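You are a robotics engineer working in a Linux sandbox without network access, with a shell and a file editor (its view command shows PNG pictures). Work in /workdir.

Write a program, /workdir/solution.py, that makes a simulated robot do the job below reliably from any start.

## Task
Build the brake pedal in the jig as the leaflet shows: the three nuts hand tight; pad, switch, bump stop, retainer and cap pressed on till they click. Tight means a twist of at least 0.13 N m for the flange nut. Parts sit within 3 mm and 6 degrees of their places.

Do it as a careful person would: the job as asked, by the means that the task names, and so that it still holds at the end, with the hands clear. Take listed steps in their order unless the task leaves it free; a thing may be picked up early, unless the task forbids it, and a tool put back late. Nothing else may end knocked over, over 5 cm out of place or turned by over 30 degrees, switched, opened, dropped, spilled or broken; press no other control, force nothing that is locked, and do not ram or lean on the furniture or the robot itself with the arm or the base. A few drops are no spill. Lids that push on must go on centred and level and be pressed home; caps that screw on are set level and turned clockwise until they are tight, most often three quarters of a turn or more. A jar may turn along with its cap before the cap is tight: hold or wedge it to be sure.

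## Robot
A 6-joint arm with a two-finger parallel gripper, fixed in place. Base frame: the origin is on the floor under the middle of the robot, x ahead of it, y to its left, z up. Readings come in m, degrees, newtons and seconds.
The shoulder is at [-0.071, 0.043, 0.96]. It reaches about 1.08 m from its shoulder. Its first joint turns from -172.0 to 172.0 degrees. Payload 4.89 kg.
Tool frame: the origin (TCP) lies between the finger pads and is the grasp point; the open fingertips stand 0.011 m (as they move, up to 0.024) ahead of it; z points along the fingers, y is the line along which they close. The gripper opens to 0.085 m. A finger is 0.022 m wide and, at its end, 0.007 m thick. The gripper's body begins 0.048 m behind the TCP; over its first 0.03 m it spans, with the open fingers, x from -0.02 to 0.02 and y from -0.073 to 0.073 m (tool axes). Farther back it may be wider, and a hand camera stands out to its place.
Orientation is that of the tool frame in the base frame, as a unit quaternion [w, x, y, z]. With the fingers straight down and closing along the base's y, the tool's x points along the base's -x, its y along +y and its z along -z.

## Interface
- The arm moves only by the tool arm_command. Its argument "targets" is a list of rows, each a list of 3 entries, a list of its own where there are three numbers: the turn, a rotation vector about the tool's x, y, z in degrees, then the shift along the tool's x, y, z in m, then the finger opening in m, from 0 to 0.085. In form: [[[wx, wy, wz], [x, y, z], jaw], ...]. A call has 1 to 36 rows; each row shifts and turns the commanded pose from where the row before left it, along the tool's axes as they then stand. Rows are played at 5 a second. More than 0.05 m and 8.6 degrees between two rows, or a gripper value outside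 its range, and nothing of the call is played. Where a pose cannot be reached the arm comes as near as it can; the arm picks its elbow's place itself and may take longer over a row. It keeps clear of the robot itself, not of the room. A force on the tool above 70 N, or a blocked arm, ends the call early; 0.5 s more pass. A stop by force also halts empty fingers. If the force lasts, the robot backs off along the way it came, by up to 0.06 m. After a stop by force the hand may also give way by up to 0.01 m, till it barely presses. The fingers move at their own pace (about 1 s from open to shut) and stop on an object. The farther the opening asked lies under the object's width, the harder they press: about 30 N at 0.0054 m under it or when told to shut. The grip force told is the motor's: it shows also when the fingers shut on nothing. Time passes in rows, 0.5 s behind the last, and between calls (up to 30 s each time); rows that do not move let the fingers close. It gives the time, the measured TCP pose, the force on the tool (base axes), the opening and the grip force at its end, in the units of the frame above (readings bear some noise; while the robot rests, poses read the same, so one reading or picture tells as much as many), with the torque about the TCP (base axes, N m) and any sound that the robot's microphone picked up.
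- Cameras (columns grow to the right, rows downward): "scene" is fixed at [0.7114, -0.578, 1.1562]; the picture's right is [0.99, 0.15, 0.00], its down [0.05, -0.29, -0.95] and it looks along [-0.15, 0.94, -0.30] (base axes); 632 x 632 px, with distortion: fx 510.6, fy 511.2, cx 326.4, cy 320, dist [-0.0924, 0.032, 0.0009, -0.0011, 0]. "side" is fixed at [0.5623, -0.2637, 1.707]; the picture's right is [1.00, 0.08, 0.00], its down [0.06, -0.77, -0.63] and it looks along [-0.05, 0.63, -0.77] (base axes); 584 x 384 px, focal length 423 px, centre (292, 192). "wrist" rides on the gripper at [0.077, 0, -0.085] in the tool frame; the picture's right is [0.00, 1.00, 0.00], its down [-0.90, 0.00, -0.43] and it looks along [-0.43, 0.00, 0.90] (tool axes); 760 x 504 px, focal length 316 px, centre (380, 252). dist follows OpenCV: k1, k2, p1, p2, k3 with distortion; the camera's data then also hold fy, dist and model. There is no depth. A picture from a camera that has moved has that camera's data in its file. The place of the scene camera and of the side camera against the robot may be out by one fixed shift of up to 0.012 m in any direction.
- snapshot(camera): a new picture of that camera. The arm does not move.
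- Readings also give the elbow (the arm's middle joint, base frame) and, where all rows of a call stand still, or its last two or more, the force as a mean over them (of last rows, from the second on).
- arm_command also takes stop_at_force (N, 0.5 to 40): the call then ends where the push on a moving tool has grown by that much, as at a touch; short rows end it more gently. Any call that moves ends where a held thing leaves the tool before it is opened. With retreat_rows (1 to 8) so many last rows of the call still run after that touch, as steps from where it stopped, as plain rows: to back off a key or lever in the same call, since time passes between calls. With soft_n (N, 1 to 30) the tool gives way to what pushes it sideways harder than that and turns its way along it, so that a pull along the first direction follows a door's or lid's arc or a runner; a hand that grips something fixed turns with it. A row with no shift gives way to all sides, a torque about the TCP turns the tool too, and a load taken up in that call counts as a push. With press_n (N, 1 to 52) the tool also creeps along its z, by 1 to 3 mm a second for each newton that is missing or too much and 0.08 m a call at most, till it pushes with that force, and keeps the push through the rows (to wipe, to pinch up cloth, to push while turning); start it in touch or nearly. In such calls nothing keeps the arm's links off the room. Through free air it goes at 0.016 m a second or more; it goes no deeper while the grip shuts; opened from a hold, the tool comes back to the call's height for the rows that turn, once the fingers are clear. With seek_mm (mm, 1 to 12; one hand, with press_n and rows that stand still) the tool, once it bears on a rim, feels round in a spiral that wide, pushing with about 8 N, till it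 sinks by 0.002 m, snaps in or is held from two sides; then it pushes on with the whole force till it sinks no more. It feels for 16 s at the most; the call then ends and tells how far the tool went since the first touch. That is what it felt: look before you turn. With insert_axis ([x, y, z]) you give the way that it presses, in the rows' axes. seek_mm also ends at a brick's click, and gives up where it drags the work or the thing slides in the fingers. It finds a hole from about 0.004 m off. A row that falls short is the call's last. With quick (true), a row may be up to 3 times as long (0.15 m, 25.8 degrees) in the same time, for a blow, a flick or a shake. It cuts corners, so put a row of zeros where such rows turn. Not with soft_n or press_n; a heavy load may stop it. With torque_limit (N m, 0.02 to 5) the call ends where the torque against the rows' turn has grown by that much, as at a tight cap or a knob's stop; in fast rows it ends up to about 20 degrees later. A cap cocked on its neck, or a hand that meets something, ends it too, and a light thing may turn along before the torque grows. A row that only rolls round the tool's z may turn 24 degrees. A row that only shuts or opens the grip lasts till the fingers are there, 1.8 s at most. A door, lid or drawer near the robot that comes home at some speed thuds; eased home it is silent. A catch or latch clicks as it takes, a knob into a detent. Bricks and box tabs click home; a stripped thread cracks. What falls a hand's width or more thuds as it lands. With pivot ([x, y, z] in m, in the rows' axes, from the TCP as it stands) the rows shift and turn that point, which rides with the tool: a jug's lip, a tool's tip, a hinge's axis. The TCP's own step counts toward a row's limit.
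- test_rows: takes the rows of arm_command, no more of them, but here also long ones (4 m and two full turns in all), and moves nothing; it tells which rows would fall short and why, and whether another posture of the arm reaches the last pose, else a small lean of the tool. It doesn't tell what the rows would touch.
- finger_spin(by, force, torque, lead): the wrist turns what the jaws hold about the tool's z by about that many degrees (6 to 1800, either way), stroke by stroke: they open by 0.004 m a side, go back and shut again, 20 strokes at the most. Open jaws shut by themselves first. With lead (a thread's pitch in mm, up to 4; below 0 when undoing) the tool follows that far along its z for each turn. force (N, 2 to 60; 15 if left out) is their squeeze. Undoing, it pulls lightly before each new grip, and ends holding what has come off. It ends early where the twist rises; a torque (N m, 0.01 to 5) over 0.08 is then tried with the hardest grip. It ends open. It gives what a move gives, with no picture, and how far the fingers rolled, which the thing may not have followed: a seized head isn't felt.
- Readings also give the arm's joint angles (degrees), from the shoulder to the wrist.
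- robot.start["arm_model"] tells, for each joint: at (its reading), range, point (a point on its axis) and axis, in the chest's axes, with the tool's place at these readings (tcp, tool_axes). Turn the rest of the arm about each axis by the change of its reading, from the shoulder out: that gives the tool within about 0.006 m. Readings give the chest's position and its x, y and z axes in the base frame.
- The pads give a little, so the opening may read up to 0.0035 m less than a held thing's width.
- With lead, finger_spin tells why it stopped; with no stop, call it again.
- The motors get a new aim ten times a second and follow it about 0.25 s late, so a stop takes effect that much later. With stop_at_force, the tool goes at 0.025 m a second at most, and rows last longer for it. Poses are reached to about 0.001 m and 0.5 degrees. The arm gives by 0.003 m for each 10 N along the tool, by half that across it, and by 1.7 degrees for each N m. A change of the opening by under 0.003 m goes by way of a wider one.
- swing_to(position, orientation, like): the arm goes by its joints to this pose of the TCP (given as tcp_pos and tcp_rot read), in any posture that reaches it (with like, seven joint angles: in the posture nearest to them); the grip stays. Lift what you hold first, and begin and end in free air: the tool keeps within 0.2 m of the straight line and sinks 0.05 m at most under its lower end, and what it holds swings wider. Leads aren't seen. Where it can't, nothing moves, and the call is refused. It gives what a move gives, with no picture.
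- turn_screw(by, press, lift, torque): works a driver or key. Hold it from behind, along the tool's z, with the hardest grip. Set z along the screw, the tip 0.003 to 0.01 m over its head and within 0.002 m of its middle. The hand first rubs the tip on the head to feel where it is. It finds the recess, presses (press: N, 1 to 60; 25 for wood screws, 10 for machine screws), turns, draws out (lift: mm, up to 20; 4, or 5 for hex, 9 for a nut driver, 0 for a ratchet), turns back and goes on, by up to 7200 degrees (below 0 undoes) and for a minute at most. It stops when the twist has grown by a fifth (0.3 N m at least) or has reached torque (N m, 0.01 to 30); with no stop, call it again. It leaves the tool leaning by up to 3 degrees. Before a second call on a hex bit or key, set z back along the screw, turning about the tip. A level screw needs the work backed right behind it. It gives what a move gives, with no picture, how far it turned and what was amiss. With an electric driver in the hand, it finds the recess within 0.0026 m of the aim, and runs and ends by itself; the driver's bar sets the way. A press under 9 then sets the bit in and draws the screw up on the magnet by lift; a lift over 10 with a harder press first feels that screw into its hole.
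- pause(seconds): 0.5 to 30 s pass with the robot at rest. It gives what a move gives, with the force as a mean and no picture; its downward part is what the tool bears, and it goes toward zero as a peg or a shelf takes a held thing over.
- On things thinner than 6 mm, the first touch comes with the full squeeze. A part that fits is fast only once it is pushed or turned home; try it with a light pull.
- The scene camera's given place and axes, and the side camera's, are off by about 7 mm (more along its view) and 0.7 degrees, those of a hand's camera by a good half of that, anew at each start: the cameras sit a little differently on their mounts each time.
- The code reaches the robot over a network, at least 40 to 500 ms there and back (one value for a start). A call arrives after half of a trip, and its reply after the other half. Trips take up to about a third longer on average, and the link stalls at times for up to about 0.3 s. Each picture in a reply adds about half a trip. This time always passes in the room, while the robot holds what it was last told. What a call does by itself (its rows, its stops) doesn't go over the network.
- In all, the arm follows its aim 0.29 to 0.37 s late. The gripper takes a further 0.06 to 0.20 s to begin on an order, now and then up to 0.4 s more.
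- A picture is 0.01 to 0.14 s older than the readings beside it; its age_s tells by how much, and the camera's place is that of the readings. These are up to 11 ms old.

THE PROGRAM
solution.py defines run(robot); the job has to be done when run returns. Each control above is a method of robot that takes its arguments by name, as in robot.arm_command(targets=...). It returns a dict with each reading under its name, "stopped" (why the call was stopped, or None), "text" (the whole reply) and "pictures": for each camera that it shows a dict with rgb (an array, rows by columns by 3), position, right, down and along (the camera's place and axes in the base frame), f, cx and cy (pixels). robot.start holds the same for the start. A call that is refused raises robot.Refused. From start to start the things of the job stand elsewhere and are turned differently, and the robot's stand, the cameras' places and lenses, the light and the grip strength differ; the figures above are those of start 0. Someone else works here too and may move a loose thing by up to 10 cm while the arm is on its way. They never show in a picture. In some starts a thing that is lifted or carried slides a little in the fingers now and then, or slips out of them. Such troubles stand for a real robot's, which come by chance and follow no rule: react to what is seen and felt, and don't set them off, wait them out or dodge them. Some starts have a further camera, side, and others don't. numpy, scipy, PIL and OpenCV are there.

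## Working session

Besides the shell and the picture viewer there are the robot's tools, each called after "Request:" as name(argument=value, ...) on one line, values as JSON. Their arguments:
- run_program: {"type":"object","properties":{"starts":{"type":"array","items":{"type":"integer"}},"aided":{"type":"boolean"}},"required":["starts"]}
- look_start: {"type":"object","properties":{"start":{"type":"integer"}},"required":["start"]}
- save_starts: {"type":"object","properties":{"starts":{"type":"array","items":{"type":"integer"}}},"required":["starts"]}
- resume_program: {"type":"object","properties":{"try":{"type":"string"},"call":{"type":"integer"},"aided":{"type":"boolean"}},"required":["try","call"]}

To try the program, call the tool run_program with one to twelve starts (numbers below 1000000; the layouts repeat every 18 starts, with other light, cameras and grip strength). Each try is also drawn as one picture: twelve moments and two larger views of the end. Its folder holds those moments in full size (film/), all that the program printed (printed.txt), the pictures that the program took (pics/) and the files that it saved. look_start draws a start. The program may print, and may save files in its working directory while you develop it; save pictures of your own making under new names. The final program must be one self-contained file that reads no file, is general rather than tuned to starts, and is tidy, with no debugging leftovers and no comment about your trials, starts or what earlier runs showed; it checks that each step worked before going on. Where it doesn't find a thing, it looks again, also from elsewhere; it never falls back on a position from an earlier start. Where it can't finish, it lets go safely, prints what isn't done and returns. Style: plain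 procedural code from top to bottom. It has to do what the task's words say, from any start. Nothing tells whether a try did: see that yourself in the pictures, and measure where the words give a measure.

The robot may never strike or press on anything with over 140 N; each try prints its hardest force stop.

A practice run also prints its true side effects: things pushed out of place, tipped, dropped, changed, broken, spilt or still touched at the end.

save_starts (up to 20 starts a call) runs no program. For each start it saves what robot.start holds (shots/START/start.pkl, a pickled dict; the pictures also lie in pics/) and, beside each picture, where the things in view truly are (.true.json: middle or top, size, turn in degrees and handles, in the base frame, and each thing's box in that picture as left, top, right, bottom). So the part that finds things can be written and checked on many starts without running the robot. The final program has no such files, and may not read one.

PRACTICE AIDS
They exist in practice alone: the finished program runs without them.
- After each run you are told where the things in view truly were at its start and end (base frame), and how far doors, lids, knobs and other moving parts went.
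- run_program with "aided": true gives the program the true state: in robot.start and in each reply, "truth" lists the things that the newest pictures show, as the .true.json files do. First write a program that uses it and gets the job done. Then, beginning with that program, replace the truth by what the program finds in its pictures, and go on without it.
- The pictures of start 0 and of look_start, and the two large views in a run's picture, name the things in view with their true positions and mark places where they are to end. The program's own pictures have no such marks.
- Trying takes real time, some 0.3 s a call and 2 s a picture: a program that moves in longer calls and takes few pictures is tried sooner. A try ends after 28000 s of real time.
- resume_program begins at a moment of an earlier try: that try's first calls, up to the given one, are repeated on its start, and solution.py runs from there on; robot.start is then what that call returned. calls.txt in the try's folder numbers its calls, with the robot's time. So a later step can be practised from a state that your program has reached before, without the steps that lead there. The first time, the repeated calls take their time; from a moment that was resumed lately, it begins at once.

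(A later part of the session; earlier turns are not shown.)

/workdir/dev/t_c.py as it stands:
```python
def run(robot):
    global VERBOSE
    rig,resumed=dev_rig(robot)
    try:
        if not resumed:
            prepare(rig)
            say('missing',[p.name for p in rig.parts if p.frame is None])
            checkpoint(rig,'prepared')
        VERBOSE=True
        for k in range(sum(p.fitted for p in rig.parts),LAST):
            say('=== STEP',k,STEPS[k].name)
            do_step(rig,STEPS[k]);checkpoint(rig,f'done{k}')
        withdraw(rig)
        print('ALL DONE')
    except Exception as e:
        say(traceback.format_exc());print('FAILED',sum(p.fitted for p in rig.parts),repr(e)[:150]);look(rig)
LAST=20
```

```bash
cd /workdir/dev; cat build.py lg2.sh lib.py vw.py; python build.py t_dev.py t_c.py; ls ../runs | tail -20; df -h /workdir | tail -1
```

```text
import sys,glob,base64,zlib,pickle
# usage: build.py [tail.py ...] [cp file]  -> /workdir/solution.py
src=''.join(open(f).read() for f in sorted(glob.glob('/workdir/dev/p[0-9]*_*.py')))
for t in sys.argv[1:]:
    if t.endswith('.pkl'):
        b=open(t,'rb').read();src+='\nRESUME=%r\n'%base64.b64encode(zlib.compress(b)).decode();print('resume at call',pickle.loads(b)[1])
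    else: src+='\n\n'+open('/workdir/dev/'+t).read()
compile(src,'solution.py','exec')
open('/workdir/solution.py','w').write(src)
print(len(src.splitlines()),'lines')
#!/bin/bash
# log without robot calls, except those that heard something
grep -v "  view " /workdir/runs/$1/log.txt | awk '!/  > / || /heard/' | sed -e 's/stopped in row/stop/; s/the force on the tool changed by as much as was asked[^{]*/force /; s/arm_command/ac/; s/np.float64//g; s/  */ /g; s/ T \[[^]]*\]//; s/.mean force.: \[[^]]*\],*//' | cut -c1-${2:-200}
import glob,pickle,sys,time,json
from PIL import Image
for f in sorted(glob.glob('/workdir/dev/p[0-9][0-9]_*.py')): exec(compile(open(f).read(),f,'exec'))
def mont(ims,cols,out='/workdir/m.png'):
    h=max(i.shape[0] for i in ims);w=max(i.shape[1] for i in ims)
    W=np.zeros((h*((len(ims)+cols-1)//cols),w*cols,3),np.uint8)
    for k,i in enumerate(ims):
        if i.ndim==2: i=np.dstack([i]*3)
        W[(k//cols)*h:(k//cols)*h+i.shape[0],(k%cols)*w:(k%cols)*w+i.shape[1]]=i
    Image.fromarray(W).save(out)
def rpose(r):
    w,x,y,z=r['tcp_rot'];T=np.eye(4);T[:3,:3]=Rotation.from_quat([x,y,z,w]).as_matrix();T[:3,3]=np.array(r['tcp_pos'])*1000;return T
def overlay(v,things,size=400,others=(),pad=16,label=None,full=False):
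    U=[seen_edges(v,s,T,others)[1] for s,T in things];u=np.vstack(U+[np.zeros((0,2))])
    if full or len(u)<3: c=np.array([380,252.]);s=size/760;sz=(size,int(size*504/760))
    else: c=(u.min(0)+u.max(0))/2;s=size/((u.max(0)-u.min(0)).max()+pad);sz=(size,size)
    o=np.array(sz)/2
    im=cv2.warpAffine(np.clip(v.image*0.5+v.rgb*0.5,0,255).astype(np.uint8),np.array([[s,0,o[0]-c[0]*s],[0,s,o[1]-c[1]*s]]),sz,flags=cv2.INTER_CUBIC)
    for q in (u-c)*s+o: cv2.circle(im,tuple(np.round(q*8).astype(int)),5,(255,0,255),-1,cv2.LINE_AA,3)
    if label: cv2.putText(im,label,(3,14),0,0.45,(255,0,0),1,cv2.LINE_AA)
    return im
def ldview(path,mount=None):
    rgb,tool,jaw,f,c=pickle.load(open(path,'rb'))[:5]
    return make_view(dict(rgb=rgb,f=f,cx=c[0],cy=c[1]),tool,CAMERA if mount is None else mount,jaw)
def ldsurvey(d):
    S=pickle.load(open(d+'/survey.pkl','rb'))
    V=[make_view(dict(rgb=l[0],f=l[3],cx=l[4][0],cy=l[4][1]),l[1],S['mount'],l[2]) for l in S['log']]
    return V,S
def ldv(run,n):
    png,tool,jaw,f,c,st=pickle.load(open(f'/workdir/runs/{run}/v{n:03d}.pkl','rb'))
    rig=SimpleNamespace(**st)
    for p in rig.parts: p.__dict__.setdefault('failed',[])
    return make_view(dict(rgb=cv2.imdecode(png,1),f=f,cx=c[0],cy=c[1]),tool,rig.mount,jaw),rig
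def say(*a): print(*a)
def rel(rig,frame): return untwist(inv(rig.jig@pose(z=RAIL_TOP))@frame)
np.set_printoptions(suppress=True,linewidth=200,precision=2)

def ldcp(run,name):
    st,call,n=pickle.load(open(f'/workdir/runs/{run}/cp_{name}.pkl','rb'));rig=SimpleNamespace(**st)
    for p in rig.parts: p.__dict__.setdefault('failed',[])
    return rig,n
# vw.py run:n[o][z] ...   full or centre-zoomed views
from lib import *
ims=[]
for a in sys.argv[2:]:
    run,n=a.split(':');v,rig=ldv(run,int(n.rstrip('oz')))
    s,x0,y0=(2.0,250,190) if 'z' in n else (500/760,0,0)
    im=cv2.warpAffine(np.clip(v.image*0.5+v.rgb*0.5,0,255).astype(np.uint8),np.array([[s,0,-x0*s],[0,s,-y0*s]]),(500,380 if 'z' in n else 332),flags=cv2.INTER_CUBIC if s>1 else cv2.INTER_AREA)
    if 'o' in n:
        th=things(rig)+([(KINDS[rig.carried.name].solids,v.tool@rig.held)] if rig.carried else [])
        for so,T in th:
            for q in (seen_edges(v,so,T,th)[1]-[x0,y0])*s: cv2.circle(im,tuple(np.round(q*8).astype(int)),4,(0,255,0) if rig.carried and so is th[-1][0] else (255,0,255),-1,cv2.LINE_AA,3)
    cv2.putText(im,a,(3,14),0,0.45,(255,0,0),1,cv2.LINE_AA);ims.append(im)
mont(ims,int(sys.argv[1]))
1818 lines
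022_start4
023_start4
024_start4
025_start4
026_start4
027_start0
027_start1
027_start11
027_start13
027_start14
027_start17
027_start2
027_start5
027_start6
027_start7
027_start8
027_start9
028_start17
029_start17
030_start17
/dev/vda        252G  2.7G   79G   4% /
```

Request:
run_program(starts=[0,1,6,7,8,12,14,17], aided=true)

```text
start 0: the program ran to its end; ended at 1495 s after 601 calls; force stops 0; side effects: none; picture: runs/031_start0/film.png
truly, at the start (base frame, m): pedal housing middle [0.414, 0.863, 0.786], turned 121.0 degrees; bare pedal arm middle [0.433, 0.414, 0.763], turned -39.0 degrees; thrust washer middle [0.633, 0.215, 0.753], turned -43.0 degrees; flanged bush middle [0.77, 0.19, 0.748], turned 48.0 degrees; spacer tube middle [0.935, 0.369, 0.768], turned -79.0 degrees; thrust washer middle [0.681, 0.182, 0.753], turned -45.0 degrees; flanged bush middle [0.786, 0.247, 0.748], turned -53.0 degrees; spacer tube middle [0.84, 0.285, 0.768], turned -38.0 degrees; push rod middle [0.214, 0.629, 0.745], turned -120.0 degrees; spring sleeve middle [0.69, 0.13, 0.748], turned 46.0 degrees; return spring middle [0.712, 0.348, 0.748], turned -4.0 degrees; housing cover middle [0.285, 0.704, 0.751], turned -32.0 degrees; ribbed pad middle [0.903, 0.249, 0.765], turned 122.0 degrees; rod retainer middle [0.744, 0.222, 0.746], turned -158.0 degrees; bump stop middle [0.772, 0.524, 0.754], turned 81.0 degrees; stop lamp switch middle [0.708, 0.568, 0.755], turned 72.0 degrees
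truly, at the end (base frame, m): pedal housing middle [0.518, 0.575, 0.808], turned -45.0 degrees; bare pedal arm middle [0.577, 0.485, 0.797], turned -44.0 degrees; thrust washer middle [0.494, 0.587, 0.769], turned -28.0 degrees; flanged bush middle [0.495, 0.587, 0.778], turned 86.0 degrees; spacer tube middle [0.585, 0.552, 0.796], turned -114.0 degrees; thrust washer middle [0.495, 0.587, 0.82], turned -34.0 degrees; flanged bush middle [0.495, 0.587, 0.796], turned -24.0 degrees; spacer tube middle [0.494, 0.643, 0.796], turned -14.0 degrees; push rod middle [0.563, 0.583, 0.796], turned -46.0 degrees; spring sleeve middle [0.495, 0.587, 0.812], turned 120.0 degrees; return spring middle [0.518, 0.595, 0.811], turned -44.0 degrees; housing cover middle [0.527, 0.583, 0.834], turned -45.0 degrees; ribbed pad middle [0.638, 0.383, 0.8], turned -45.0 degrees; rod retainer middle [0.53, 0.552, 0.808], turned 142.0 degrees; bump stop middle [0.504, 0.544, 0.782], turned 103.0 degrees; stop lamp switch middle [0.527, 0.502, 0.783], turned -44.0 degrees
ALL DONE

start 1: the program ran to its end; ended at 316 s after 122 calls; force stops 0; side effects: none; picture: runs/031_start1/film.png
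truly, at the start (base frame, m): pedal housing middle [0.389, 0.993, 0.786], turned 132.0 degrees; bare pedal arm middle [0.323, 0.549, 0.763], turned -49.0 degrees; thrust washer middle [0.567, 0.288, 0.753], turned -37.0 degrees; flanged bush middle [0.986, 0.456, 0.748], turned -44.0 degrees; spacer tube middle [0.448, 0.421, 0.768], turned -116.0 degrees; thrust washer middle [0.61, 0.252, 0.753], turned -45.0 degrees; flanged bush middle [0.774, 0.336, 0.748], turned -26.0 degrees; spacer tube middle [0.777, 0.27, 0.768], turned 58.0 degrees; push rod middle [0.169, 0.804, 0.745], turned -165.0 degrees; spring sleeve middle [0.623, 0.7, 0.748], turned 75.0 degrees; return spring middle [0.832, 0.439, 0.747], turned 86.0 degrees; housing cover middle [0.238, 0.91, 0.751], turned -72.0 degrees; ribbed pad middle [0.837, 0.581, 0.765], turned 129.0 degrees; rod retainer middle [0.656, 0.309, 0.746], turned 44.0 degrees; bump stop middle [0.633, 0.351, 0.754], turned -170.0 degrees; stop lamp switch middle [0.736, 0.587, 0.755], turned -129.0 degrees
truly, at the end (base frame, m): pedal housing middle [0.494, 0.346, 0.798], turned -134.0 degrees; bare pedal arm middle [0.323, 0.549, 0.763], turned -49.0 degrees; thrust washer middle [0.567, 0.288, 0.753], turned -37.0 degrees; flanged bush middle [0.986, 0.456, 0.748], turned -44.0 degrees; spacer tube middle [0.448, 0.421, 0.768], turned -116.0 degrees; thrust washer middle [0.61, 0.252, 0.753], turned -45.0 degrees; flanged bush middle [0.774, 0.336, 0.748], turned -26.0 degrees; spacer tube middle [0.777, 0.27, 0.768], turned 58.0 degrees; push rod middle [0.169, 0.804, 0.745], turned -165.0 degrees; spring sleeve middle [0.623, 0.7, 0.748], turned 75.0 degrees; return spring middle [0.832, 0.439, 0.747], turned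 86.0 degrees; housing cover middle [0.238, 0.91, 0.751], turned -72.0 degrees; ribbed pad middle [0.837, 0.581, 0.765], turned 129.0 degrees; rod retainer middle [0.656, 0.309, 0.746], turned 44.0 degrees; bump stop middle [0.633, 0.351, 0.754], turned -170.0 degrees; stop lamp switch middle [0.736, 0.587, 0.755], turned -129.0 degrees
FAILED 0 Trouble('the housing was not found')

start 6: the program ran to its end; ended at 472 s after 198 calls; force stops 0; side effects: none; picture: runs/031_start6/film.png
truly, at the start (base frame, m): 
truly, at the end (base frame, m): 
FAILED 3 Trouble('the bump stop was not found')

start 7: the program ran to its end; ended at 1631 s after 679 calls; force stops 0; side effects: none; picture: runs/031_start7/film.png
truly, at the start (base frame, m): pedal housing middle [0.362, 0.932, 0.786], turned -50.0 degrees; bare pedal arm middle [0.389, 0.554, 0.763], turned 141.0 degrees; thrust washer middle [0.574, 0.297, 0.753], turned -41.0 degrees; flanged bush middle [0.439, 0.387, 0.748], turned -115.0 degrees; spacer tube middle [0.811, 0.452, 0.768], turned 133.0 degrees; thrust washer middle [0.6, 0.251, 0.752], turned -46.0 degrees; flanged bush middle [0.562, 0.361, 0.748], turned -12.0 degrees; spacer tube middle [0.705, 0.548, 0.768], turned -99.0 degrees; push rod middle [0.167, 0.703, 0.745], turned -146.0 degrees; spring sleeve middle [0.665, 0.412, 0.748], turned 16.0 degrees; return spring middle [0.733, 0.243, 0.747], turned 109.0 degrees; housing cover middle [0.207, 0.792, 0.751], turned -55.0 degrees; ribbed pad middle [0.92, 0.463, 0.765], turned -57.0 degrees; rod retainer middle [0.815, 0.191, 0.746], turned -41.0 degrees; bump stop middle [0.875, 0.265, 0.754], turned -48.0 degrees; stop lamp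 switch middle [0.671, 0.627, 0.755], turned -109.0 degrees
truly, at the end (base frame, m): pedal housing middle [0.447, 0.645, 0.808], turned -45.0 degrees; bare pedal arm middle [0.506, 0.556, 0.797], turned -45.0 degrees; thrust washer middle [0.424, 0.658, 0.769], turned -18.0 degrees; flanged bush middle [0.424, 0.658, 0.778], turned -102.0 degrees; spacer tube middle [0.514, 0.623, 0.796], turned 148.0 degrees; thrust washer middle [0.424, 0.658, 0.82], turned 1.0 degrees; flanged bush middle [0.424, 0.658, 0.796], turned 17.0 degrees; spacer tube middle [0.424, 0.713, 0.796], turned -84.0 degrees; push rod middle [0.491, 0.654, 0.796], turned -46.0 degrees; spring sleeve middle [0.424, 0.658, 0.812], turned 48.0 degrees; return spring middle [0.447, 0.665, 0.811], turned -44.0 degrees; housing cover middle [0.456, 0.654, 0.834], turned -45.0 degrees; ribbed pad middle [0.567, 0.453, 0.8], turned -45.0 degrees; rod retainer middle [0.459, 0.623, 0.808], turned 95.0 degrees; bump stop middle [0.434, 0.615, 0.782], turned -10.0 degrees; stop lamp switch middle [0.456, 0.573, 0.783], turned -45.0 degrees
ALL DONE

start 8: the program ran to its end; ended at 1965 s after 676 calls; force stops 0; side effects: none; picture: runs/031_start8/film.png
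truly, at the start (base frame, m): pedal housing middle [0.273, 0.828, 0.786], turned 140.0 degrees; bare pedal arm middle [0.256, 0.41, 0.763], turned -36.0 degrees; thrust washer middle [0.464, 0.18, 0.752], turned -50.0 degrees; flanged bush middle [0.585, 0.127, 0.748], turned -135.0 degrees; spacer tube middle [0.501, 0.253, 0.768], turned 16.0 degrees; thrust washer middle [0.507, 0.147, 0.753], turned -47.0 degrees; flanged bush middle [0.601, 0.221, 0.748], turned -46.0 degrees; spacer tube middle [0.687, 0.194, 0.768], turned 112.0 degrees; push rod middle [0.105, 0.612, 0.745], turned -120.0 degrees; spring sleeve middle [0.549, 0.061, 0.748], turned 45.0 degrees; return spring middle [0.775, 0.385, 0.747], turned -127.0 degrees; housing cover middle [0.201, 0.684, 0.751], turned -43.0 degrees; ribbed pad middle [0.871, 0.338, 0.765], turned -65.0 degrees; rod retainer middle [0.748, 0.246, 0.746], turned -152.0 degrees; bump stop middle [0.381, 0.258, 0.754], turned -180.0 degrees; stop lamp switch middle [0.668, 0.039, 0.755], turned 13.0 degrees
truly, at the end (base frame, m): pedal housing middle [0.341, 0.539, 0.808], turned -45.0 degrees; bare pedal arm middle [0.401, 0.45, 0.797], turned -44.0 degrees; thrust washer middle [0.318, 0.551, 0.769], turned -114.0 degrees; flanged bush middle [0.318, 0.551, 0.778], turned -108.0 degrees; spacer tube middle [0.317, 0.607, 0.796], turned 45.0 degrees; thrust washer middle [0.318, 0.552, 0.821], turned -39.0 degrees; flanged bush middle [0.318, 0.551, 0.796], turned 83.0 degrees; spacer tube middle [0.408, 0.516, 0.796], turned 153.0 degrees; push rod middle [0.386, 0.549, 0.796], turned -45.0 degrees; spring sleeve middle [0.318, 0.551, 0.812], turned 124.0 degrees; return spring middle [0.341, 0.559, 0.81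], turned -45.0 degrees; housing cover middle [0.349, 0.548, 0.834], turned -45.0 degrees; ribbed pad middle [0.467, 0.353, 0.816], turned 136.0 degrees; rod retainer middle [0.354, 0.517, 0.808], turned -93.0 degrees; bump stop middle [0.327, 0.509, 0.782], turned -149.0 degrees; stop lamp switch middle [0.35, 0.466, 0.783], turned -45.0 degrees
FAILED 18 Trouble('the pad is in its place but not fast')

start 12: the program ran to its end; ended at 588 s after 310 calls; force stops 0; side effects: none; picture: runs/031_start12/film.png
truly, at the start (base frame, m): pedal housing middle [0.476, 0.725, 0.786], turned -122.0 degrees; bare pedal arm middle [0.468, 0.359, 0.763], turned -46.0 degrees; thrust washer middle [0.64, 0.144, 0.752], turned -45.0 degrees; flanged bush middle [0.596, 0.232, 0.748], turned -143.0 degrees; spacer tube middle [0.723, 0.48, 0.768], turned -15.0 degrees; thrust washer middle [0.681, 0.111, 0.753], turned -45.0 degrees; flanged bush middle [0.742, 0.195, 0.748], turned -30.0 degrees; spacer tube middle [0.699, 0.224, 0.768], turned 160.0 degrees; push rod middle [0.216, 0.642, 0.745], turned -118.0 degrees; spring sleeve middle [0.763, 0.079, 0.748], turned 106.0 degrees; return spring middle [0.919, 0.105, 0.747], turned -59.0 degrees; housing cover middle [0.287, 0.807, 0.751], turned -44.0 degrees; ribbed pad middle [0.881, 0.002, 0.765], turned 177.0 degrees; rod retainer middle [0.848, 0.36, 0.746], turned -118.0 degrees; bump stop middle [0.851, 0.23, 0.754], turned -124.0 degrees; stop lamp switch middle [0.77, 0.296, 0.755], turned -159.0 degrees
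truly, at the end (base frame, m): pedal housing middle [0.518, 0.504, 0.808], turned -45.0 degrees; bare pedal arm middle [0.599, 0.439, 0.776], turned -56.0 degrees; flanged bush middle [0.495, 0.516, 0.778], turned -115.0 degrees; spacer tube middle [0.723, 0.48, 0.768], turned -15.0 degrees; thrust washer middle [0.681, 0.111, 0.753], turned -45.0 degrees; flanged bush middle [0.742, 0.195, 0.748], turned -30.0 degrees; spacer tube middle [0.699, 0.224, 0.768], turned 160.0 degrees; push rod middle [0.216, 0.642, 0.745], turned -118.0 degrees; spring sleeve middle [0.763, 0.079, 0.748], turned 106.0 degrees; return spring middle [0.919, 0.105, 0.747], turned -59.0 degrees; housing cover middle [0.287, 0.807, 0.751], turned -44.0 degrees; ribbed pad middle [0.881, 0.002, 0.765], turned 177.0 degrees; rod retainer middle [0.848, 0.36, 0.746], turned -118.0 degrees; bump stop middle [0.504, 0.473, 0.782], turned -88.0 degrees; stop lamp switch middle [0.527, 0.431, 0.783], turned -46.0 degrees; shaft cap middle [0.686, 0.182, 0.746], turned -21.0 degrees
FAILED 5 Trouble('the arm was not found')

start 14: the program ran to its end; ended at 1705 s after 695 calls; force stops 0; side effects: none; picture: runs/031_start14/film.png
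truly, at the start (base frame, m): pedal housing middle [0.575, 0.672, 0.786], turned -45.0 degrees; bare pedal arm middle [0.314, 0.488, 0.763], turned -40.0 degrees; thrust washer middle [0.538, 0.266, 0.753], turned -43.0 degrees; flanged bush middle [0.614, 0.165, 0.748], turned 89.0 degrees; spacer tube middle [0.711, 0.511, 0.768], turned -59.0 degrees; thrust washer middle [0.575, 0.217, 0.753], turned -45.0 degrees; flanged bush middle [0.648, 0.261, 0.748], turned -40.0 degrees; spacer tube middle [0.674, 0.549, 0.768], turned 101.0 degrees; push rod middle [0.118, 0.694, 0.745], turned -167.0 degrees; spring sleeve middle [0.715, 0.277, 0.748], turned -120.0 degrees; return spring middle [0.714, 0.081, 0.747], turned -18.0 degrees; housing cover middle [0.255, 0.744, 0.751], turned -29.0 degrees; ribbed pad middle [0.833, 0.555, 0.765], turned 178.0 degrees; rod retainer middle [0.547, 0.318, 0.746], turned -174.0 degrees; bump stop middle [0.887, 0.491, 0.754], turned 67.0 degrees; stop lamp switch middle [0.799, 0.437, 0.755], turned 16.0 degrees
truly, at the end (base frame, m): pedal housing middle [0.412, 0.61, 0.808], turned -45.0 degrees; bare pedal arm middle [0.472, 0.52, 0.797], turned -44.0 degrees; thrust washer middle [0.389, 0.622, 0.769], turned -52.0 degrees; flanged bush middle [0.388, 0.622, 0.778], turned 134.0 degrees; spacer tube middle [0.478, 0.587, 0.796], turned -44.0 degrees; thrust washer middle [0.389, 0.622, 0.82], turned -27.0 degrees; flanged bush middle [0.389, 0.622, 0.796], turned -3.0 degrees; spacer tube middle [0.388, 0.678, 0.796], turned 116.0 degrees; push rod middle [0.456, 0.619, 0.796], turned -45.0 degrees; spring sleeve middle [0.389, 0.622, 0.812], turned -84.0 degrees; return spring middle [0.411, 0.629, 0.811],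 turned -45.0 degrees; housing cover middle [0.42, 0.618, 0.834], turned -45.0 degrees; ribbed pad middle [0.533, 0.418, 0.8], turned -45.0 degrees; rod retainer middle [0.425, 0.587, 0.808], turned -121.0 degrees; bump stop middle [0.398, 0.579, 0.782], turned 41.0 degrees; stop lamp switch middle [0.421, 0.537, 0.783], turned -46.0 degrees
ALL DONE

start 17: the program ran to its end; ended at 1549 s after 621 calls; force stops 0; side effects: none; picture: runs/031_start17/film.png
truly, at the start (base frame, m): pedal housing middle [0.354, 0.71, 0.786], turned 41.0 degrees; bare pedal arm middle [0.298, 0.344, 0.763], turned -53.0 degrees; thrust washer middle [0.531, 0.125, 0.751], turned -50.0 degrees; flanged bush middle [0.781, 0.183, 0.748], turned 32.0 degrees; spacer tube middle [0.671, 0.038, 0.768], turned -167.0 degrees; thrust washer middle [0.563, 0.091, 0.745], turned -42.0 degrees; flanged bush middle [0.521, 0.184, 0.748], turned -36.0 degrees; spacer tube middle [0.684, 0.149, 0.768], turned -99.0 degrees; push rod middle [0.13, 0.514, 0.745], turned -143.0 degrees; spring sleeve middle [0.637, 0.139, 0.748], turned 96.0 degrees; return spring middle [0.824, 0.354, 0.747], turned -15.0 degrees; housing cover middle [0.188, 0.601, 0.751], turned -52.0 degrees; ribbed pad middle [0.735, -0.096, 0.765], turned 151.0 degrees; rod retainer middle [0.649, 0.255, 0.746], turned -119.0 degrees; bump stop middle [0.649, 0.087, 0.754], turned -10.0 degrees; stop lamp switch middle [0.571, 0.009, 0.755], turned 147.0 degrees
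truly, at the end (base frame, m): pedal housing middle [0.412, 0.469, 0.808], turned -45.0 degrees; bare pedal arm middle [0.471, 0.379, 0.797], turned -44.0 degrees; thrust washer middle [0.389, 0.481, 0.769], turned 54.0 degrees; flanged bush middle [0.388, 0.481, 0.778], turned 74.0 degrees; spacer tube middle [0.478, 0.447, 0.796], turned -122.0 degrees; thrust washer middle [0.389, 0.481, 0.82], turned 71.0 degrees; flanged bush middle [0.389, 0.481, 0.796], turned -6.0 degrees; spacer tube middle [0.388, 0.537, 0.796], turned -56.0 degrees; push rod middle [0.456, 0.478, 0.796], turned -45.0 degrees; spring sleeve middle [0.389, 0.481, 0.812], turned 142.0 degrees; return spring middle [0.41, 0.488, 0.811], turned -44.0 degrees; housing cover middle [0.42, 0.477, 0.834], turned -45.0 degrees; ribbed pad middle [0.533, 0.277, 0.8], turned -45.0 degrees; rod retainer middle [0.424, 0.446, 0.808], turned -111.0 degrees; bump stop middle [0.398, 0.438, 0.782], turned 51.0 degrees; stop lamp switch middle [0.421, 0.396, 0.783], turned -44.0 degrees
ALL DONE
```

```bash
cd /workdir/dev; echo ---1; grep -v "  view " ../runs/031_start1/log.txt | sed -n '/STEP 0/,$p' | cut -c1-220 | head -60; echo ---6; ./lg2.sh 031_start6 | sed -n '/STEP 3/,$p' | head -40
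```

```text
---1
[46 274s] === STEP 0 housing
[46 274s] part at [-236.83  218.52  -22.     -0.      0.    177.4 ] 0.0
[46 275s] grip False {'width': 9.6, 'cost': 16.6, 'under': 4.5, 'shut': 0.0, 'opening': 21.6, 'margin': 8} 110.0 42.0
[47 277s]   > arm_command 25 {} p [404.3 973.  871.1] F [0.2, -1.5, -0.2] T [-0.01, -0.02, -0.02] w 22.5 g 0.1  
[48 278s]   > arm_command 1 {} p [408.8 970.7 874.8] F [-0.4, -0.7, 0.3] T [-0.05, 0.0, -0.02] w 22.5 g 0.0  
[49 278s]   > arm_command 1 {} p [406.9 971.7 873.6] F [0.0, 0.3, -0.4] T [0.01, 0.02, -0.02] w 22.5 g 0.0  
[51 281s]   > arm_command 16 {'stop_at_force': 6.0} p [407.  971.4 828.9] F [-0.1, 0.4, 0.2] T [-0.01, 0.03, 0.01] w 22.5 g 0.0  
[52 281s]   > arm_command 1 {} p [406.9 971.5 827.9] F [0.1, -0.6, 0.1] T [-0.03, 0.01, 0.01] w 22.5 g 0.0  
[53 282s]   > arm_command 1 {} p [406.9 971.4 827.7] F [0.6, 0.0, -0.1] T [-0.07, 0.08, 0.04] w 9.2 g 35.9  {'mean force': [0.41, -0.24, 0.03]}
[53 282s] held 9.2 35.9
[54 283s]   > arm_command 2 {} p [406.4 971.7 847.4] F [-0.2, 0.2, -5.5] T [-0.01, -0.15, -0.01] w 9.2 g 35.3  
[55 284s]   > arm_command 7 {} p [408.1 971.1 955. ] F [0.2, 0.3, -4.6] T [-0.05, -0.11, 0.0] w 9.2 g 35.5  
[55 285s] aside [ 252. -145.  -22.    0.   -0.  -90.]
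[56 289s]   > arm_command 31 {} p [509.1 373.8 852.5] F [0.5, -0.1, -3.9] T [0.13, -0.06, -0.02] w 9.2 g 36.2  
[57 290s]   > arm_command 1 {} p [507.1 372.8 853.6] F [-0.6, 0.0, -4.2] T [0.12, -0.03, 0.02] w 9.2 g 36.0  
[58 291s]   > arm_command 7 {'stop_at_force': 6.0} p [505.5 371.9 840. ] F [-0.1, 0.4, -3.3] T [0.1, -0.03, -0.02] w 9.2 g 36.1 stopped in row 7: the force on the tool changed by as much as was asked; the commanded pos 
[59 292s]   > arm_command 1 {} p [505.3 371.9 840.1] F [0.1, -0.4, -0.2] T [-0.03, -0.03, 0.0] w 15.7 g 0.2  {'mean force': [-0.1, -0.43, -0.82]}
[60 292s]   > arm_command 2 {} p [505.9 371.3 860.3] F [0.1, 0.4, -0.3] T [0.0, 0.0, 0.01] w 15.7 g 0.1  
[61 293s]   > arm_command 2 {} p [503.9 373.2 893.7] F [0.4, 0.5, 0.8] T [0.02, 0.01, 0.02] w 15.7 g 0.1  
[61 293s] part at [ 252. -145.  -22.    0.   -0.  -90.] 0.0
[61 295s] grip True {'width': 6.7, 'cost': 0.0, 'under': 4.5, 'shut': 0.0, 'opening': 18.7, 'margin': 8} -0.0 0.0
[62 297s]   > arm_command 25 {} p [527.3 314.9 872.3] F [-0.5, 0.1, -0.5] T [0.02, 0.03, 0.0] w 19.0 g 0.0  
[63 298s]   > arm_command 1 {} p [527.5 312.3 873.4] F [0.0, -0.4, 0.4] T [-0.01, 0.02, 0.03] w 19.0 g 0.0  
[64 298s]   > arm_command 1 {} p [527.1 313.4 872.2] F [-1.6, -0.2, -0.7] T [0.03, -0.01, 0.0] w 19.0 g 0.1  
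[65 299s] MISSED
[66 301s]   > arm_command 19 {} p [505.9 320.  915.2] F [-0.1, 0.7, 0.5] T [-0.01, -0.03, 0.02] w 85.1 g 0.1  
[68 303s]   > arm_command 18 {} p [516.2 377.6 916.5] F [-1.2, -0.4, 0.7] T [0.02, 0.01, 0.0] w 85.1 g 0.0  
[70 305s]   > arm_command 18 {} p [458.1 378.6 913.4] F [-0.2, 0.2, -0.1] T [0.0, 0.03, -0.03] w 85.1 g 0.0  
[72 311s]   > arm_command 29 {} p [244.4 847.1 989.2] F [-0.3, -0.1, -0.5] T [0.02, 0.0, 0.01] w 85.1 g 0.1  
[74 313s]   > arm_command 9 {} p [386.1 739.5 990.6] F [-0.1, 0.1, 0.0] T [0.02, -0.04, 0.02] w 85.1 g 0.2  
[76 314s]   > arm_command 10 {} p [520.4 600.2 990.7] F [0.3, 0.1, 0.5] T [-0.01, 0.0, -0.02] w 85.1 g 0.1  
[78 316s]   > arm_command 9 {} p [657.1 469.3 990.6] F [0.1, -0.6, 0.0] T [-0.02, 0.0, -0.03] w 85.1 g 0.1  
[80 318s]   > arm_command 10 {} p [788.5 335.9 990.6] F [0.1, -0.6, 0.0] T [-0.02, 0.0, 0.03] w 85.1 g 0.0  
[82 320s]   > arm_command 9 {} p [903.1 201.4 989.3] F [-0.7, -0.4, 0.3] T [0.03, 0.0, -0.02] w 85.1 g 0.1  
[84 322s]   > arm_command 19 {} p [913.4 344.8 984.6] F [-0.2, 0.6, 0.2] T [0.0, -0.01, -0.01] w 85.1 g 0.0  
[86 324s]   > arm_command 11 {} p [763.8 537.5 990.3] F [0.4, 0.8, -1.1] T [-0.01, -0.02, 0.01] w 85.1 g 0.0  
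[88 326s]   > arm_command 12 {} p [536.2 752.7 991.8] F [0.0, 0.4, -0.6] T [-0.01, 0.01, 0.02] w 85.1 g 0.1  
[90 328s]   > arm_command 11 {} p [332.9 914.2 981.8] F [-0.1, -0.2, 0.8] T [0.0, 0.05, -0.02] w 85.1 g 0.1  
[92 330s]   > arm_command 9 {} p [182.5 828.2 988.8] F [0.2, -0.9, 0.8] T [-0.01, -0.01, -0.01] w 85.1 g 0.0  
[94 331s]   > arm_command 12 {} p [384.4 617.9 991.5] F [0.8, 0.7, -0.9] T [0.01, -0.03, 0.01] w 85.1 g 0.1  
[96 333s]   > arm_command 12 {} p [597.5 408.9 989. ] F [-0.2, -0.3, 0.0] T [-0.01, 0.0, 0.04] w 85.1 g 0.0  
[98 335s]   > arm_command 11 {} p [787.9 212.4 991.1] F [0.3, 0.6, -0.6] T [-0.01, -0.03, 0.0] w 85.1 g 0.1  
[100 345s]   > arm_command 23 {} p [377.  853.9 991. ] F [-0.4, -0.3, 0.2] T [0.03, 0.0, 0.02] w 85.1 g 0.1  
[102 347s]   > arm_command 12 {} p [632.8 653.  987.6] F [-0.8, 0.0, 0.3] T [-0.01, -0.01, -0.01] w 85.1 g 0.2  
[104 349s]   > arm_command 13 {} p [859.3 403.4 995.5] F [0.6, 0.7, -0.7] T [-0.02, -0.03, 0.03] w 85.1 g 0.0  
[106 350s]   > arm_command 10 {} p [715.3 245.5 989.2] F [-0.6, 0.2, 0.0] T [-0.01, 0.01, 0.0] w 85.1 g 0.1  
[108 352s]   > arm_command 13 {} p [473.  490.  991.1] F [-0.3, 0.4, -0.3] T [-0.03, -0.02, 0.0] w 85.1 g 0.1  
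[110 354s]   > arm_command 14 {} p [223.5 742.7 990. ] F [-0.6, 0.3, -0.3] T [0.01, 0.0, -0.02] w 85.1 g 0.2  
[112 357s]   > arm_command 18 {} p [223.5 869.8 990.2] F [-0.3, 0.0, 0.2] T [0.02, -0.01, 0.0] w 85.1 g 0.1  
[114 358s]   > arm_command 10 {} p [390.7 733.4 992.1] F [0.1, -0.2, -0.6] T [0.02, 0.03, -0.01] w 85.1 g 0.1  
[116 360s]   > arm_command 10 {} p [553.8 569.  988.3] F [0.4, 0.4, 0.4] T [-0.01, 0.01, -0.01] w 85.1 g 0.2  
[118 362s]   > arm_command 10 {} p [713.4 408.6 992.8] F [-0.9, -0.8, -0.1] T [0.02, 0.03, -0.02] w 85.1 g 0.1  
[120 364s]   > arm_command 10 {} p [865.9 259.1 989. ] F [-0.7, 0.8, -0.1] T [-0.01, -0.04, -0.04] w 85.1 g 0.2  
[121 370s] Traceback (most recent call last):
  File "solution.py", line 1813, in run
    do_step(rig,STEPS[k]);checkpoint(rig,f'done{k}')
    ~~~~~~~^^^^^^^^^^^^^^
  File "solution.py", line 1723, in do_step
    part = fetch(rig, job)
  File "solution.py", line 1618, in fetch
---6
[118 397s] === STEP 3 bump stop
[118 397s] part at [349.82 -84.72 -22. 0. 0. 45.07] 0.0
[118 397s] grip True {'width': 15.9, 'cost': 0.0, 'under': 4.5, 'shut': 0.0, 'opening': 27.9, 'margin': (7.9386672452876335)} -170.0 0.0
[123 401s] held 15.8 20.6
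[125 403s] placing 3.96 [ 37.12 -23.67 6. -0. 0. 82.46]
[126 405s] > ac 16 {} p [486.5 492.2 903.1] F [-1.3, 0.4, 0.0] w 0.0 g 17.3 stop 14: the held thing left the tool; the commanded pose is now the measured on {'heard': 'thud'}
[126 405s] SLIPPED [ 61.36 -22.76 141.11 -126.76 127.35 0.21]
[129 406s] CHECKPOINT slip129 call 129 clock 306.6
[141 422s] examined bump stop [(0, (0.1)), (90, (0.17)), (90, (0.23)), (180, (0.13))]
[175 462s] examined bump stop [(0, (0.15)), (90, (0.22)), (90, (0.23)), (180, (0.18))]
[197 486s] Traceback (most recent call last):
 File "solution.py", line 1813, in run
 do_step(rig,STEPS[k]);checkpoint(rig,f'done{k}')
 ~~~~~~~^^^^^^^^^^^^^^
 File "solution.py", line 1723, in do_step
 part = fetch(rig, job)
 File "solution.py", line 1618, in fetch
 part = next_part(rig, job)
 File "solution.py", line 1600, in next_part
 raise Trouble(f"the {job.name} was not found")
<run_path>.Trouble: the bump stop was not found
```

```bash
cd /workdir/dev; echo ---12; ./lg2.sh 031_start12 | sed -n '/STEP 5/,$p' | head -50; echo ---8;  ./lg2.sh 031_start8 | sed -n '/STEP 18/,$p' | head -40; grep -h "\] pad " ../runs/031_*/log.txt ../runs/027_*/log.txt
```

```text
---12
[193 422s] === STEP 5 arm
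[193 422s] part at [ -38.03 -113.35 -22. -0. 0. -0.69] 0.0
[193 422s] grip True {'width': 24, 'cost': 0.0, 'under': 4.5, 'shut': 0.0, 'opening': 31, 'margin': 5} -179.5 0.0
[199 427s] held 24.2 20.6
[201 429s] placing 3.59 [ 0.2 0.01 11.98 0. 0. 0.01]
[204 432s] held moved [-2.87 -0.18 0.14 -0.25 7.71 -0.36] (0.20086255317690688, (-15.266981268467035))
[204 432s] FEED FAILED
[206 434s] aside [ -51. -152. -22. -0. 0. -0.]
[220 448s] part at [ -51.17 -146.69 -22. -0. 0. -0.33] 0.0
[220 448s] grip True {'width': 24, 'cost': 0.0, 'under': 4.5, 'shut': 0.0, 'opening': 36, 'margin': (7.181194115771952)} -179.5 0.0
[226 455s] held 24.8 20.5
[228 457s] placing 3.59 [ 0.2 0.01 11.98 0. 0. 0.01]
[231 460s] held moved [-0.05 0.44 9.68 -0.23 2.68 1.01] (0.4256471342465384, (5.673108928105066))
[231 460s] goal moved [-0.42 -0.21 -0.02 -0. -0. 0.1 ]
[234 463s] gate 79 [ 1.24 -0.16 73.96 -0.03] False
[242 471s] gate 21 [ 0.82 0.7 37.94 -0.38] True
[249 475s] gate 21 [-0.01 0.97 38.14 -0.38] True
[250 479s] SLIPPED [109.74 1.46 76.02 3.3 175.53 -2.13]
[253 480s] CHECKPOINT slip253 call 253 clock 482.2
[309 535s] Traceback (most recent call last):
 File "solution.py", line 1813, in run
 do_step(rig,STEPS[k]);checkpoint(rig,f'done{k}')
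 ~~~~~~~^^^^^^^^^^^^^^
 File "solution.py", line 1723, in do_step
 part = fetch(rig, job)
 File "solution.py", line 1618, in fetch
 part = next_part(rig, job)
 File "solution.py", line 1600, in next_part
 raise Trouble(f"the {job.name} was not found")
<run_path>.Trouble: the arm was not found

---8
[620 1541s] === STEP 18 pad
[620 1541s] part at [542.13 239.73 -22. 0. 0. -20.59] 0.0
[624 1548s] pad 47.85 72.6
[624 1548s] grip True {'width': 68, 'cost': 0.0, 'under': 4.5, 'shut': 0.0, 'opening': 80, 'margin': (3.213362346619765)} 90.0 0.0
[631 1555s] held 67.8 20.3
[633 1558s] placing 1.61 [246.93 -42.45 11.87 0. 0.01 0.33]
[636 1565s] held moved [ 0.37 -0.24 -0.62 -0.57 -4.29 -0.4 ] (0.35664174319844927, (-0.5695219686754882))
[636 1565s] arm moved [-0.03 -0.02 -0. -0. 0. 0.1 ] (0.5630364143043503, 327)
[636 1565s] goal moved [0.86 0.29 0.05 0.01 0.01 0.28]
[644 1574s] gate 46 [-0.36 -0.48 46.52 -0.08] True
[651 1583s] gate 46 [ 0.04 0.12 46.72 -0.18] True
[652 1602s] seek [-0.26 2.83 17.63 0.45]
[654 1610s] fed [ 0. 0. 17.63 0.45] [-0.5 -0.6 0.6]
[655 1614s] pressed 12 [-0.03 2.77 17.42 0.43] []
[656 1620s] pressed 17 [ 0.2 2.7 17.32 0.43] []
[657 1625s] pressed 22 [ 0.31 3.23 16.63 0.43] []
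[665 1647s] > ac 6 {'press_n': 35, 'insert_axis': [0.0010446790413768951, -0.003862510631910742, 0.9999919947966178]} p [464.5 347.3 864.8] F [-5.1, -3.9, 35.7] w 0.0 g 10.8 { 'heard': 'pop'}
[666 1654s] top press 18.27 ['pop']
[669 1661s] IN PLACE pad [ 0.02 -2.94 -0.67 -0.85 -0.06 0.71] (0.18644792500274196, 315)
[675 1668s] IN PLACE pad [-0.27 0.18 2.84 -0.26 -0.24 0.41] (0.34776314740812, 774)
[675 1668s] Traceback (most recent call last):
 File "solution.py", line 1813, in run
 do_step(rig,STEPS[k]);checkpoint(rig,f'done{k}')
 ~~~~~~~^^^^^^^^^^^^^^
 File "solution.py", line 1746, in do_step
 raise Trouble(f"the {job.name} is in its place but not fast")
<run_path>.Trouble: the pad is in its place but not fast

[553 1398s] pad 46.41 133.88
[610 1451s] pad 71.12 97.12
[629 1475s] pad 135.58 62.52
[579 1363s] pad 136.56 59.86
[594 1447s] pad 92.94 58.37
[618 1471s] pad 134.3 57.92
[624 1548s] pad 47.85 72.6
[580 1657s] pad 137.35 51.52
```

```bash
cd /workdir/dev; for s in 1 6 12 8; do echo == $s; grep -n "view\|STEP\|SLIP\|MISSED\|pad " ../runs/031_start$s/log.txt | awk '{print $1,$3,$4,$5}' | tail -42 | tr '\n' ';'; echo; done; cat zoom.py
```

```text
== 1
15:[32 view 14 ;16:[34 view 15 ;17:[36 view 16 ;18:[38 view 17 ;19:[40 view 18 ;20:[42 view 19 ;21:[44 view 20 ;22:[46 view 21 ;27:[46 === STEP 0;33:[50 view 22 ;52:[65 view 23 ;53:[65 MISSED  ;55:[67 view 24 ;57:[69 view 25 ;59:[71 view 26 ;61:[73 view 27 ;63:[75 view 28 ;65:[77 view 29 ;67:[79 view 30 ;69:[81 view 31 ;71:[83 view 32 ;73:[85 view 33 ;75:[87 view 34 ;77:[89 view 35 ;79:[91 view 36 ;81:[93 view 37 ;83:[95 view 38 ;85:[97 view 39 ;87:[99 view 40 ;89:[101 view 41 ;91:[103 view 42 ;93:[105 view 43 ;95:[107 view 44 ;97:[109 view 45 ;99:[111 view 46 ;101:[113 view 47 ;103:[115 view 48 ;105:[117 view 49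 ;107:[119 view 50 ;109:[121 view 51 ;112:   ;122:[122 view 52 ;
== 6
103:[98 view 28 ;113:[106 view 29 ;129:[118 view 30 ;132:[118 === STEP 3;136:[120 view 31 ;145:[126 SLIPPED [ 61.36;151:[131 view 32 ;153:[133 view 33 ;155:[135 view 34 ;157:[137 view 35 ;159:[139 view 36 ;161:[141 view 37 ;164:[143 view 38 ;166:[145 view 39 ;168:[147 view 40 ;170:[149 view 41 ;172:[151 view 42 ;174:[153 view 43 ;176:[155 view 44 ;178:[157 view 45 ;180:[159 view 46 ;182:[161 view 47 ;184:[163 view 48 ;186:[165 view 49 ;188:[167 view 50 ;190:[169 view 51 ;192:[171 view 52 ;194:[173 view 53 ;196:[175 view 54 ;199:[177 view 55 ;201:[179 view 56 ;203:[181 view 57 ;205:[183 view 58 ;207:[185 view 59 ;209:[187 view 60 ;211:[189 view 61 ;213:[191 view 62 ;215:[193 view 63 ;217:[195 view 64 ;219:[197 view 65 ;222:   ;232:[198 view 66 ;
== 12
205:[174 view 35 ;217:[184 view 36 ;230:[193 view 37 ;233:[193 === STEP 5;237:[195 view 38 ;248:[204 view 39 ;263:[216 view 40 ;265:[218 view 41 ;267:[220 view 42 ;272:[223 view 43 ;282:[231 view 44 ;307:[250 SLIPPED [109.74 1.46;313:[255 view 45 ;315:[257 view 46 ;317:[259 view 47 ;319:[261 view 48 ;321:[263 view 49 ;323:[265 view 50 ;325:[267 view 51 ;327:[269 view 52 ;329:[271 view 53 ;331:[273 view 54 ;333:[275 view 55 ;335:[277 view 56 ;337:[279 view 57 ;339:[281 view 58 ;341:[283 view 59 ;343:[285 view 60 ;345:[287 view 61 ;347:[289 view 62 ;349:[291 view 63 ;351:[293 view 64 ;353:[295 view 65 ;355:[297 view 66 ;357:[299 view 67 ;359:[301 view 68 ;361:[303 view 69 ;363:[305 view 70 ;365:[307 view 71 ;367:[309 view 72 ;370:   ;380:[310 view 73 ;
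== 8
569:[436 view 75 ;580:[445 view 76 ;597:[458 view 77 ;600:[458 === STEP 12;605:[461 view 78 ;615:[469 view 79 ;636:[485 view 80 ;639:[485 === STEP 13;646:[490 view 81 ;655:[497 view 82 ;674:[512 view 83 ;677:[512 === STEP 14;682:[515 view 84 ;695:[526 view 85 ;718:[544 view 86 ;721:[544 === STEP 15;726:[547 view 87 ;737:[556 view 88 ;758:[570 view 89 ;761:[570 === STEP 16;766:[573 view 90 ;777:[582 view 91 ;794:[592 view 92 ;797:[592 === STEP 17;803:[596 view 93 ;815:[606 view 94 ;836:[620 view 95 ;839:[620 === STEP 18;842:[622 view 96 ;844:[624 view 97 ;845:[624 pad 47.85 72.6;849:[627 view 98 ;860:[636 view 99 ;904:[669 view 100 ;905:[669 IN PLACE pad;907:[671 view 101 ;909:[673 view 102 ;911:[675 view 103 ;912:[675 IN PLACE pad;915:   ;919:<run_path>.Trouble: pad is in;921:[676 view 104 ;
# zoom.py run x0 y0 x1 y1 scale n[o] ...
from lib import *
x0,y0,x1,y1,s=map(float,sys.argv[2:7]);ims=[]
for a in sys.argv[7:]:
    v,rig=ldv(sys.argv[1],int(a.rstrip('o')))
    im=cv2.warpAffine(np.clip(v.image*0.5+v.rgb*0.5,0,255).astype(np.uint8),np.array([[s,0,-x0*s],[0,s,-y0*s]]),(int((x1-x0)*s),int((y1-y0)*s)),flags=cv2.INTER_CUBIC)
    if a.endswith('o'):
        th=things(rig)+([(KINDS[rig.carried.name].solids,v.tool@rig.held)] if rig.carried else [])
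        for so,T in th:
            for q in (seen_edges(v,so,T,th)[1]-[x0,y0])*s: cv2.circle(im,tuple(np.round(q*8).astype(int)),6,(255,0,255) if so is not th[-1][0] else (0,255,0),-1,cv2.LINE_AA,3)
    ims.append(im)
mont(ims,2)
```

```bash
cd /workdir/dev; python vw.py 3 031_start1:23o 031_start1:24 031_start1:25 031_start6:32 031_start6:35z 031_start6:36 031_start12:39o 031_start12:44o 031_start12:46 031_start8:96o 031_start8:97o 031_start8:99
```

```text
(no output)
```

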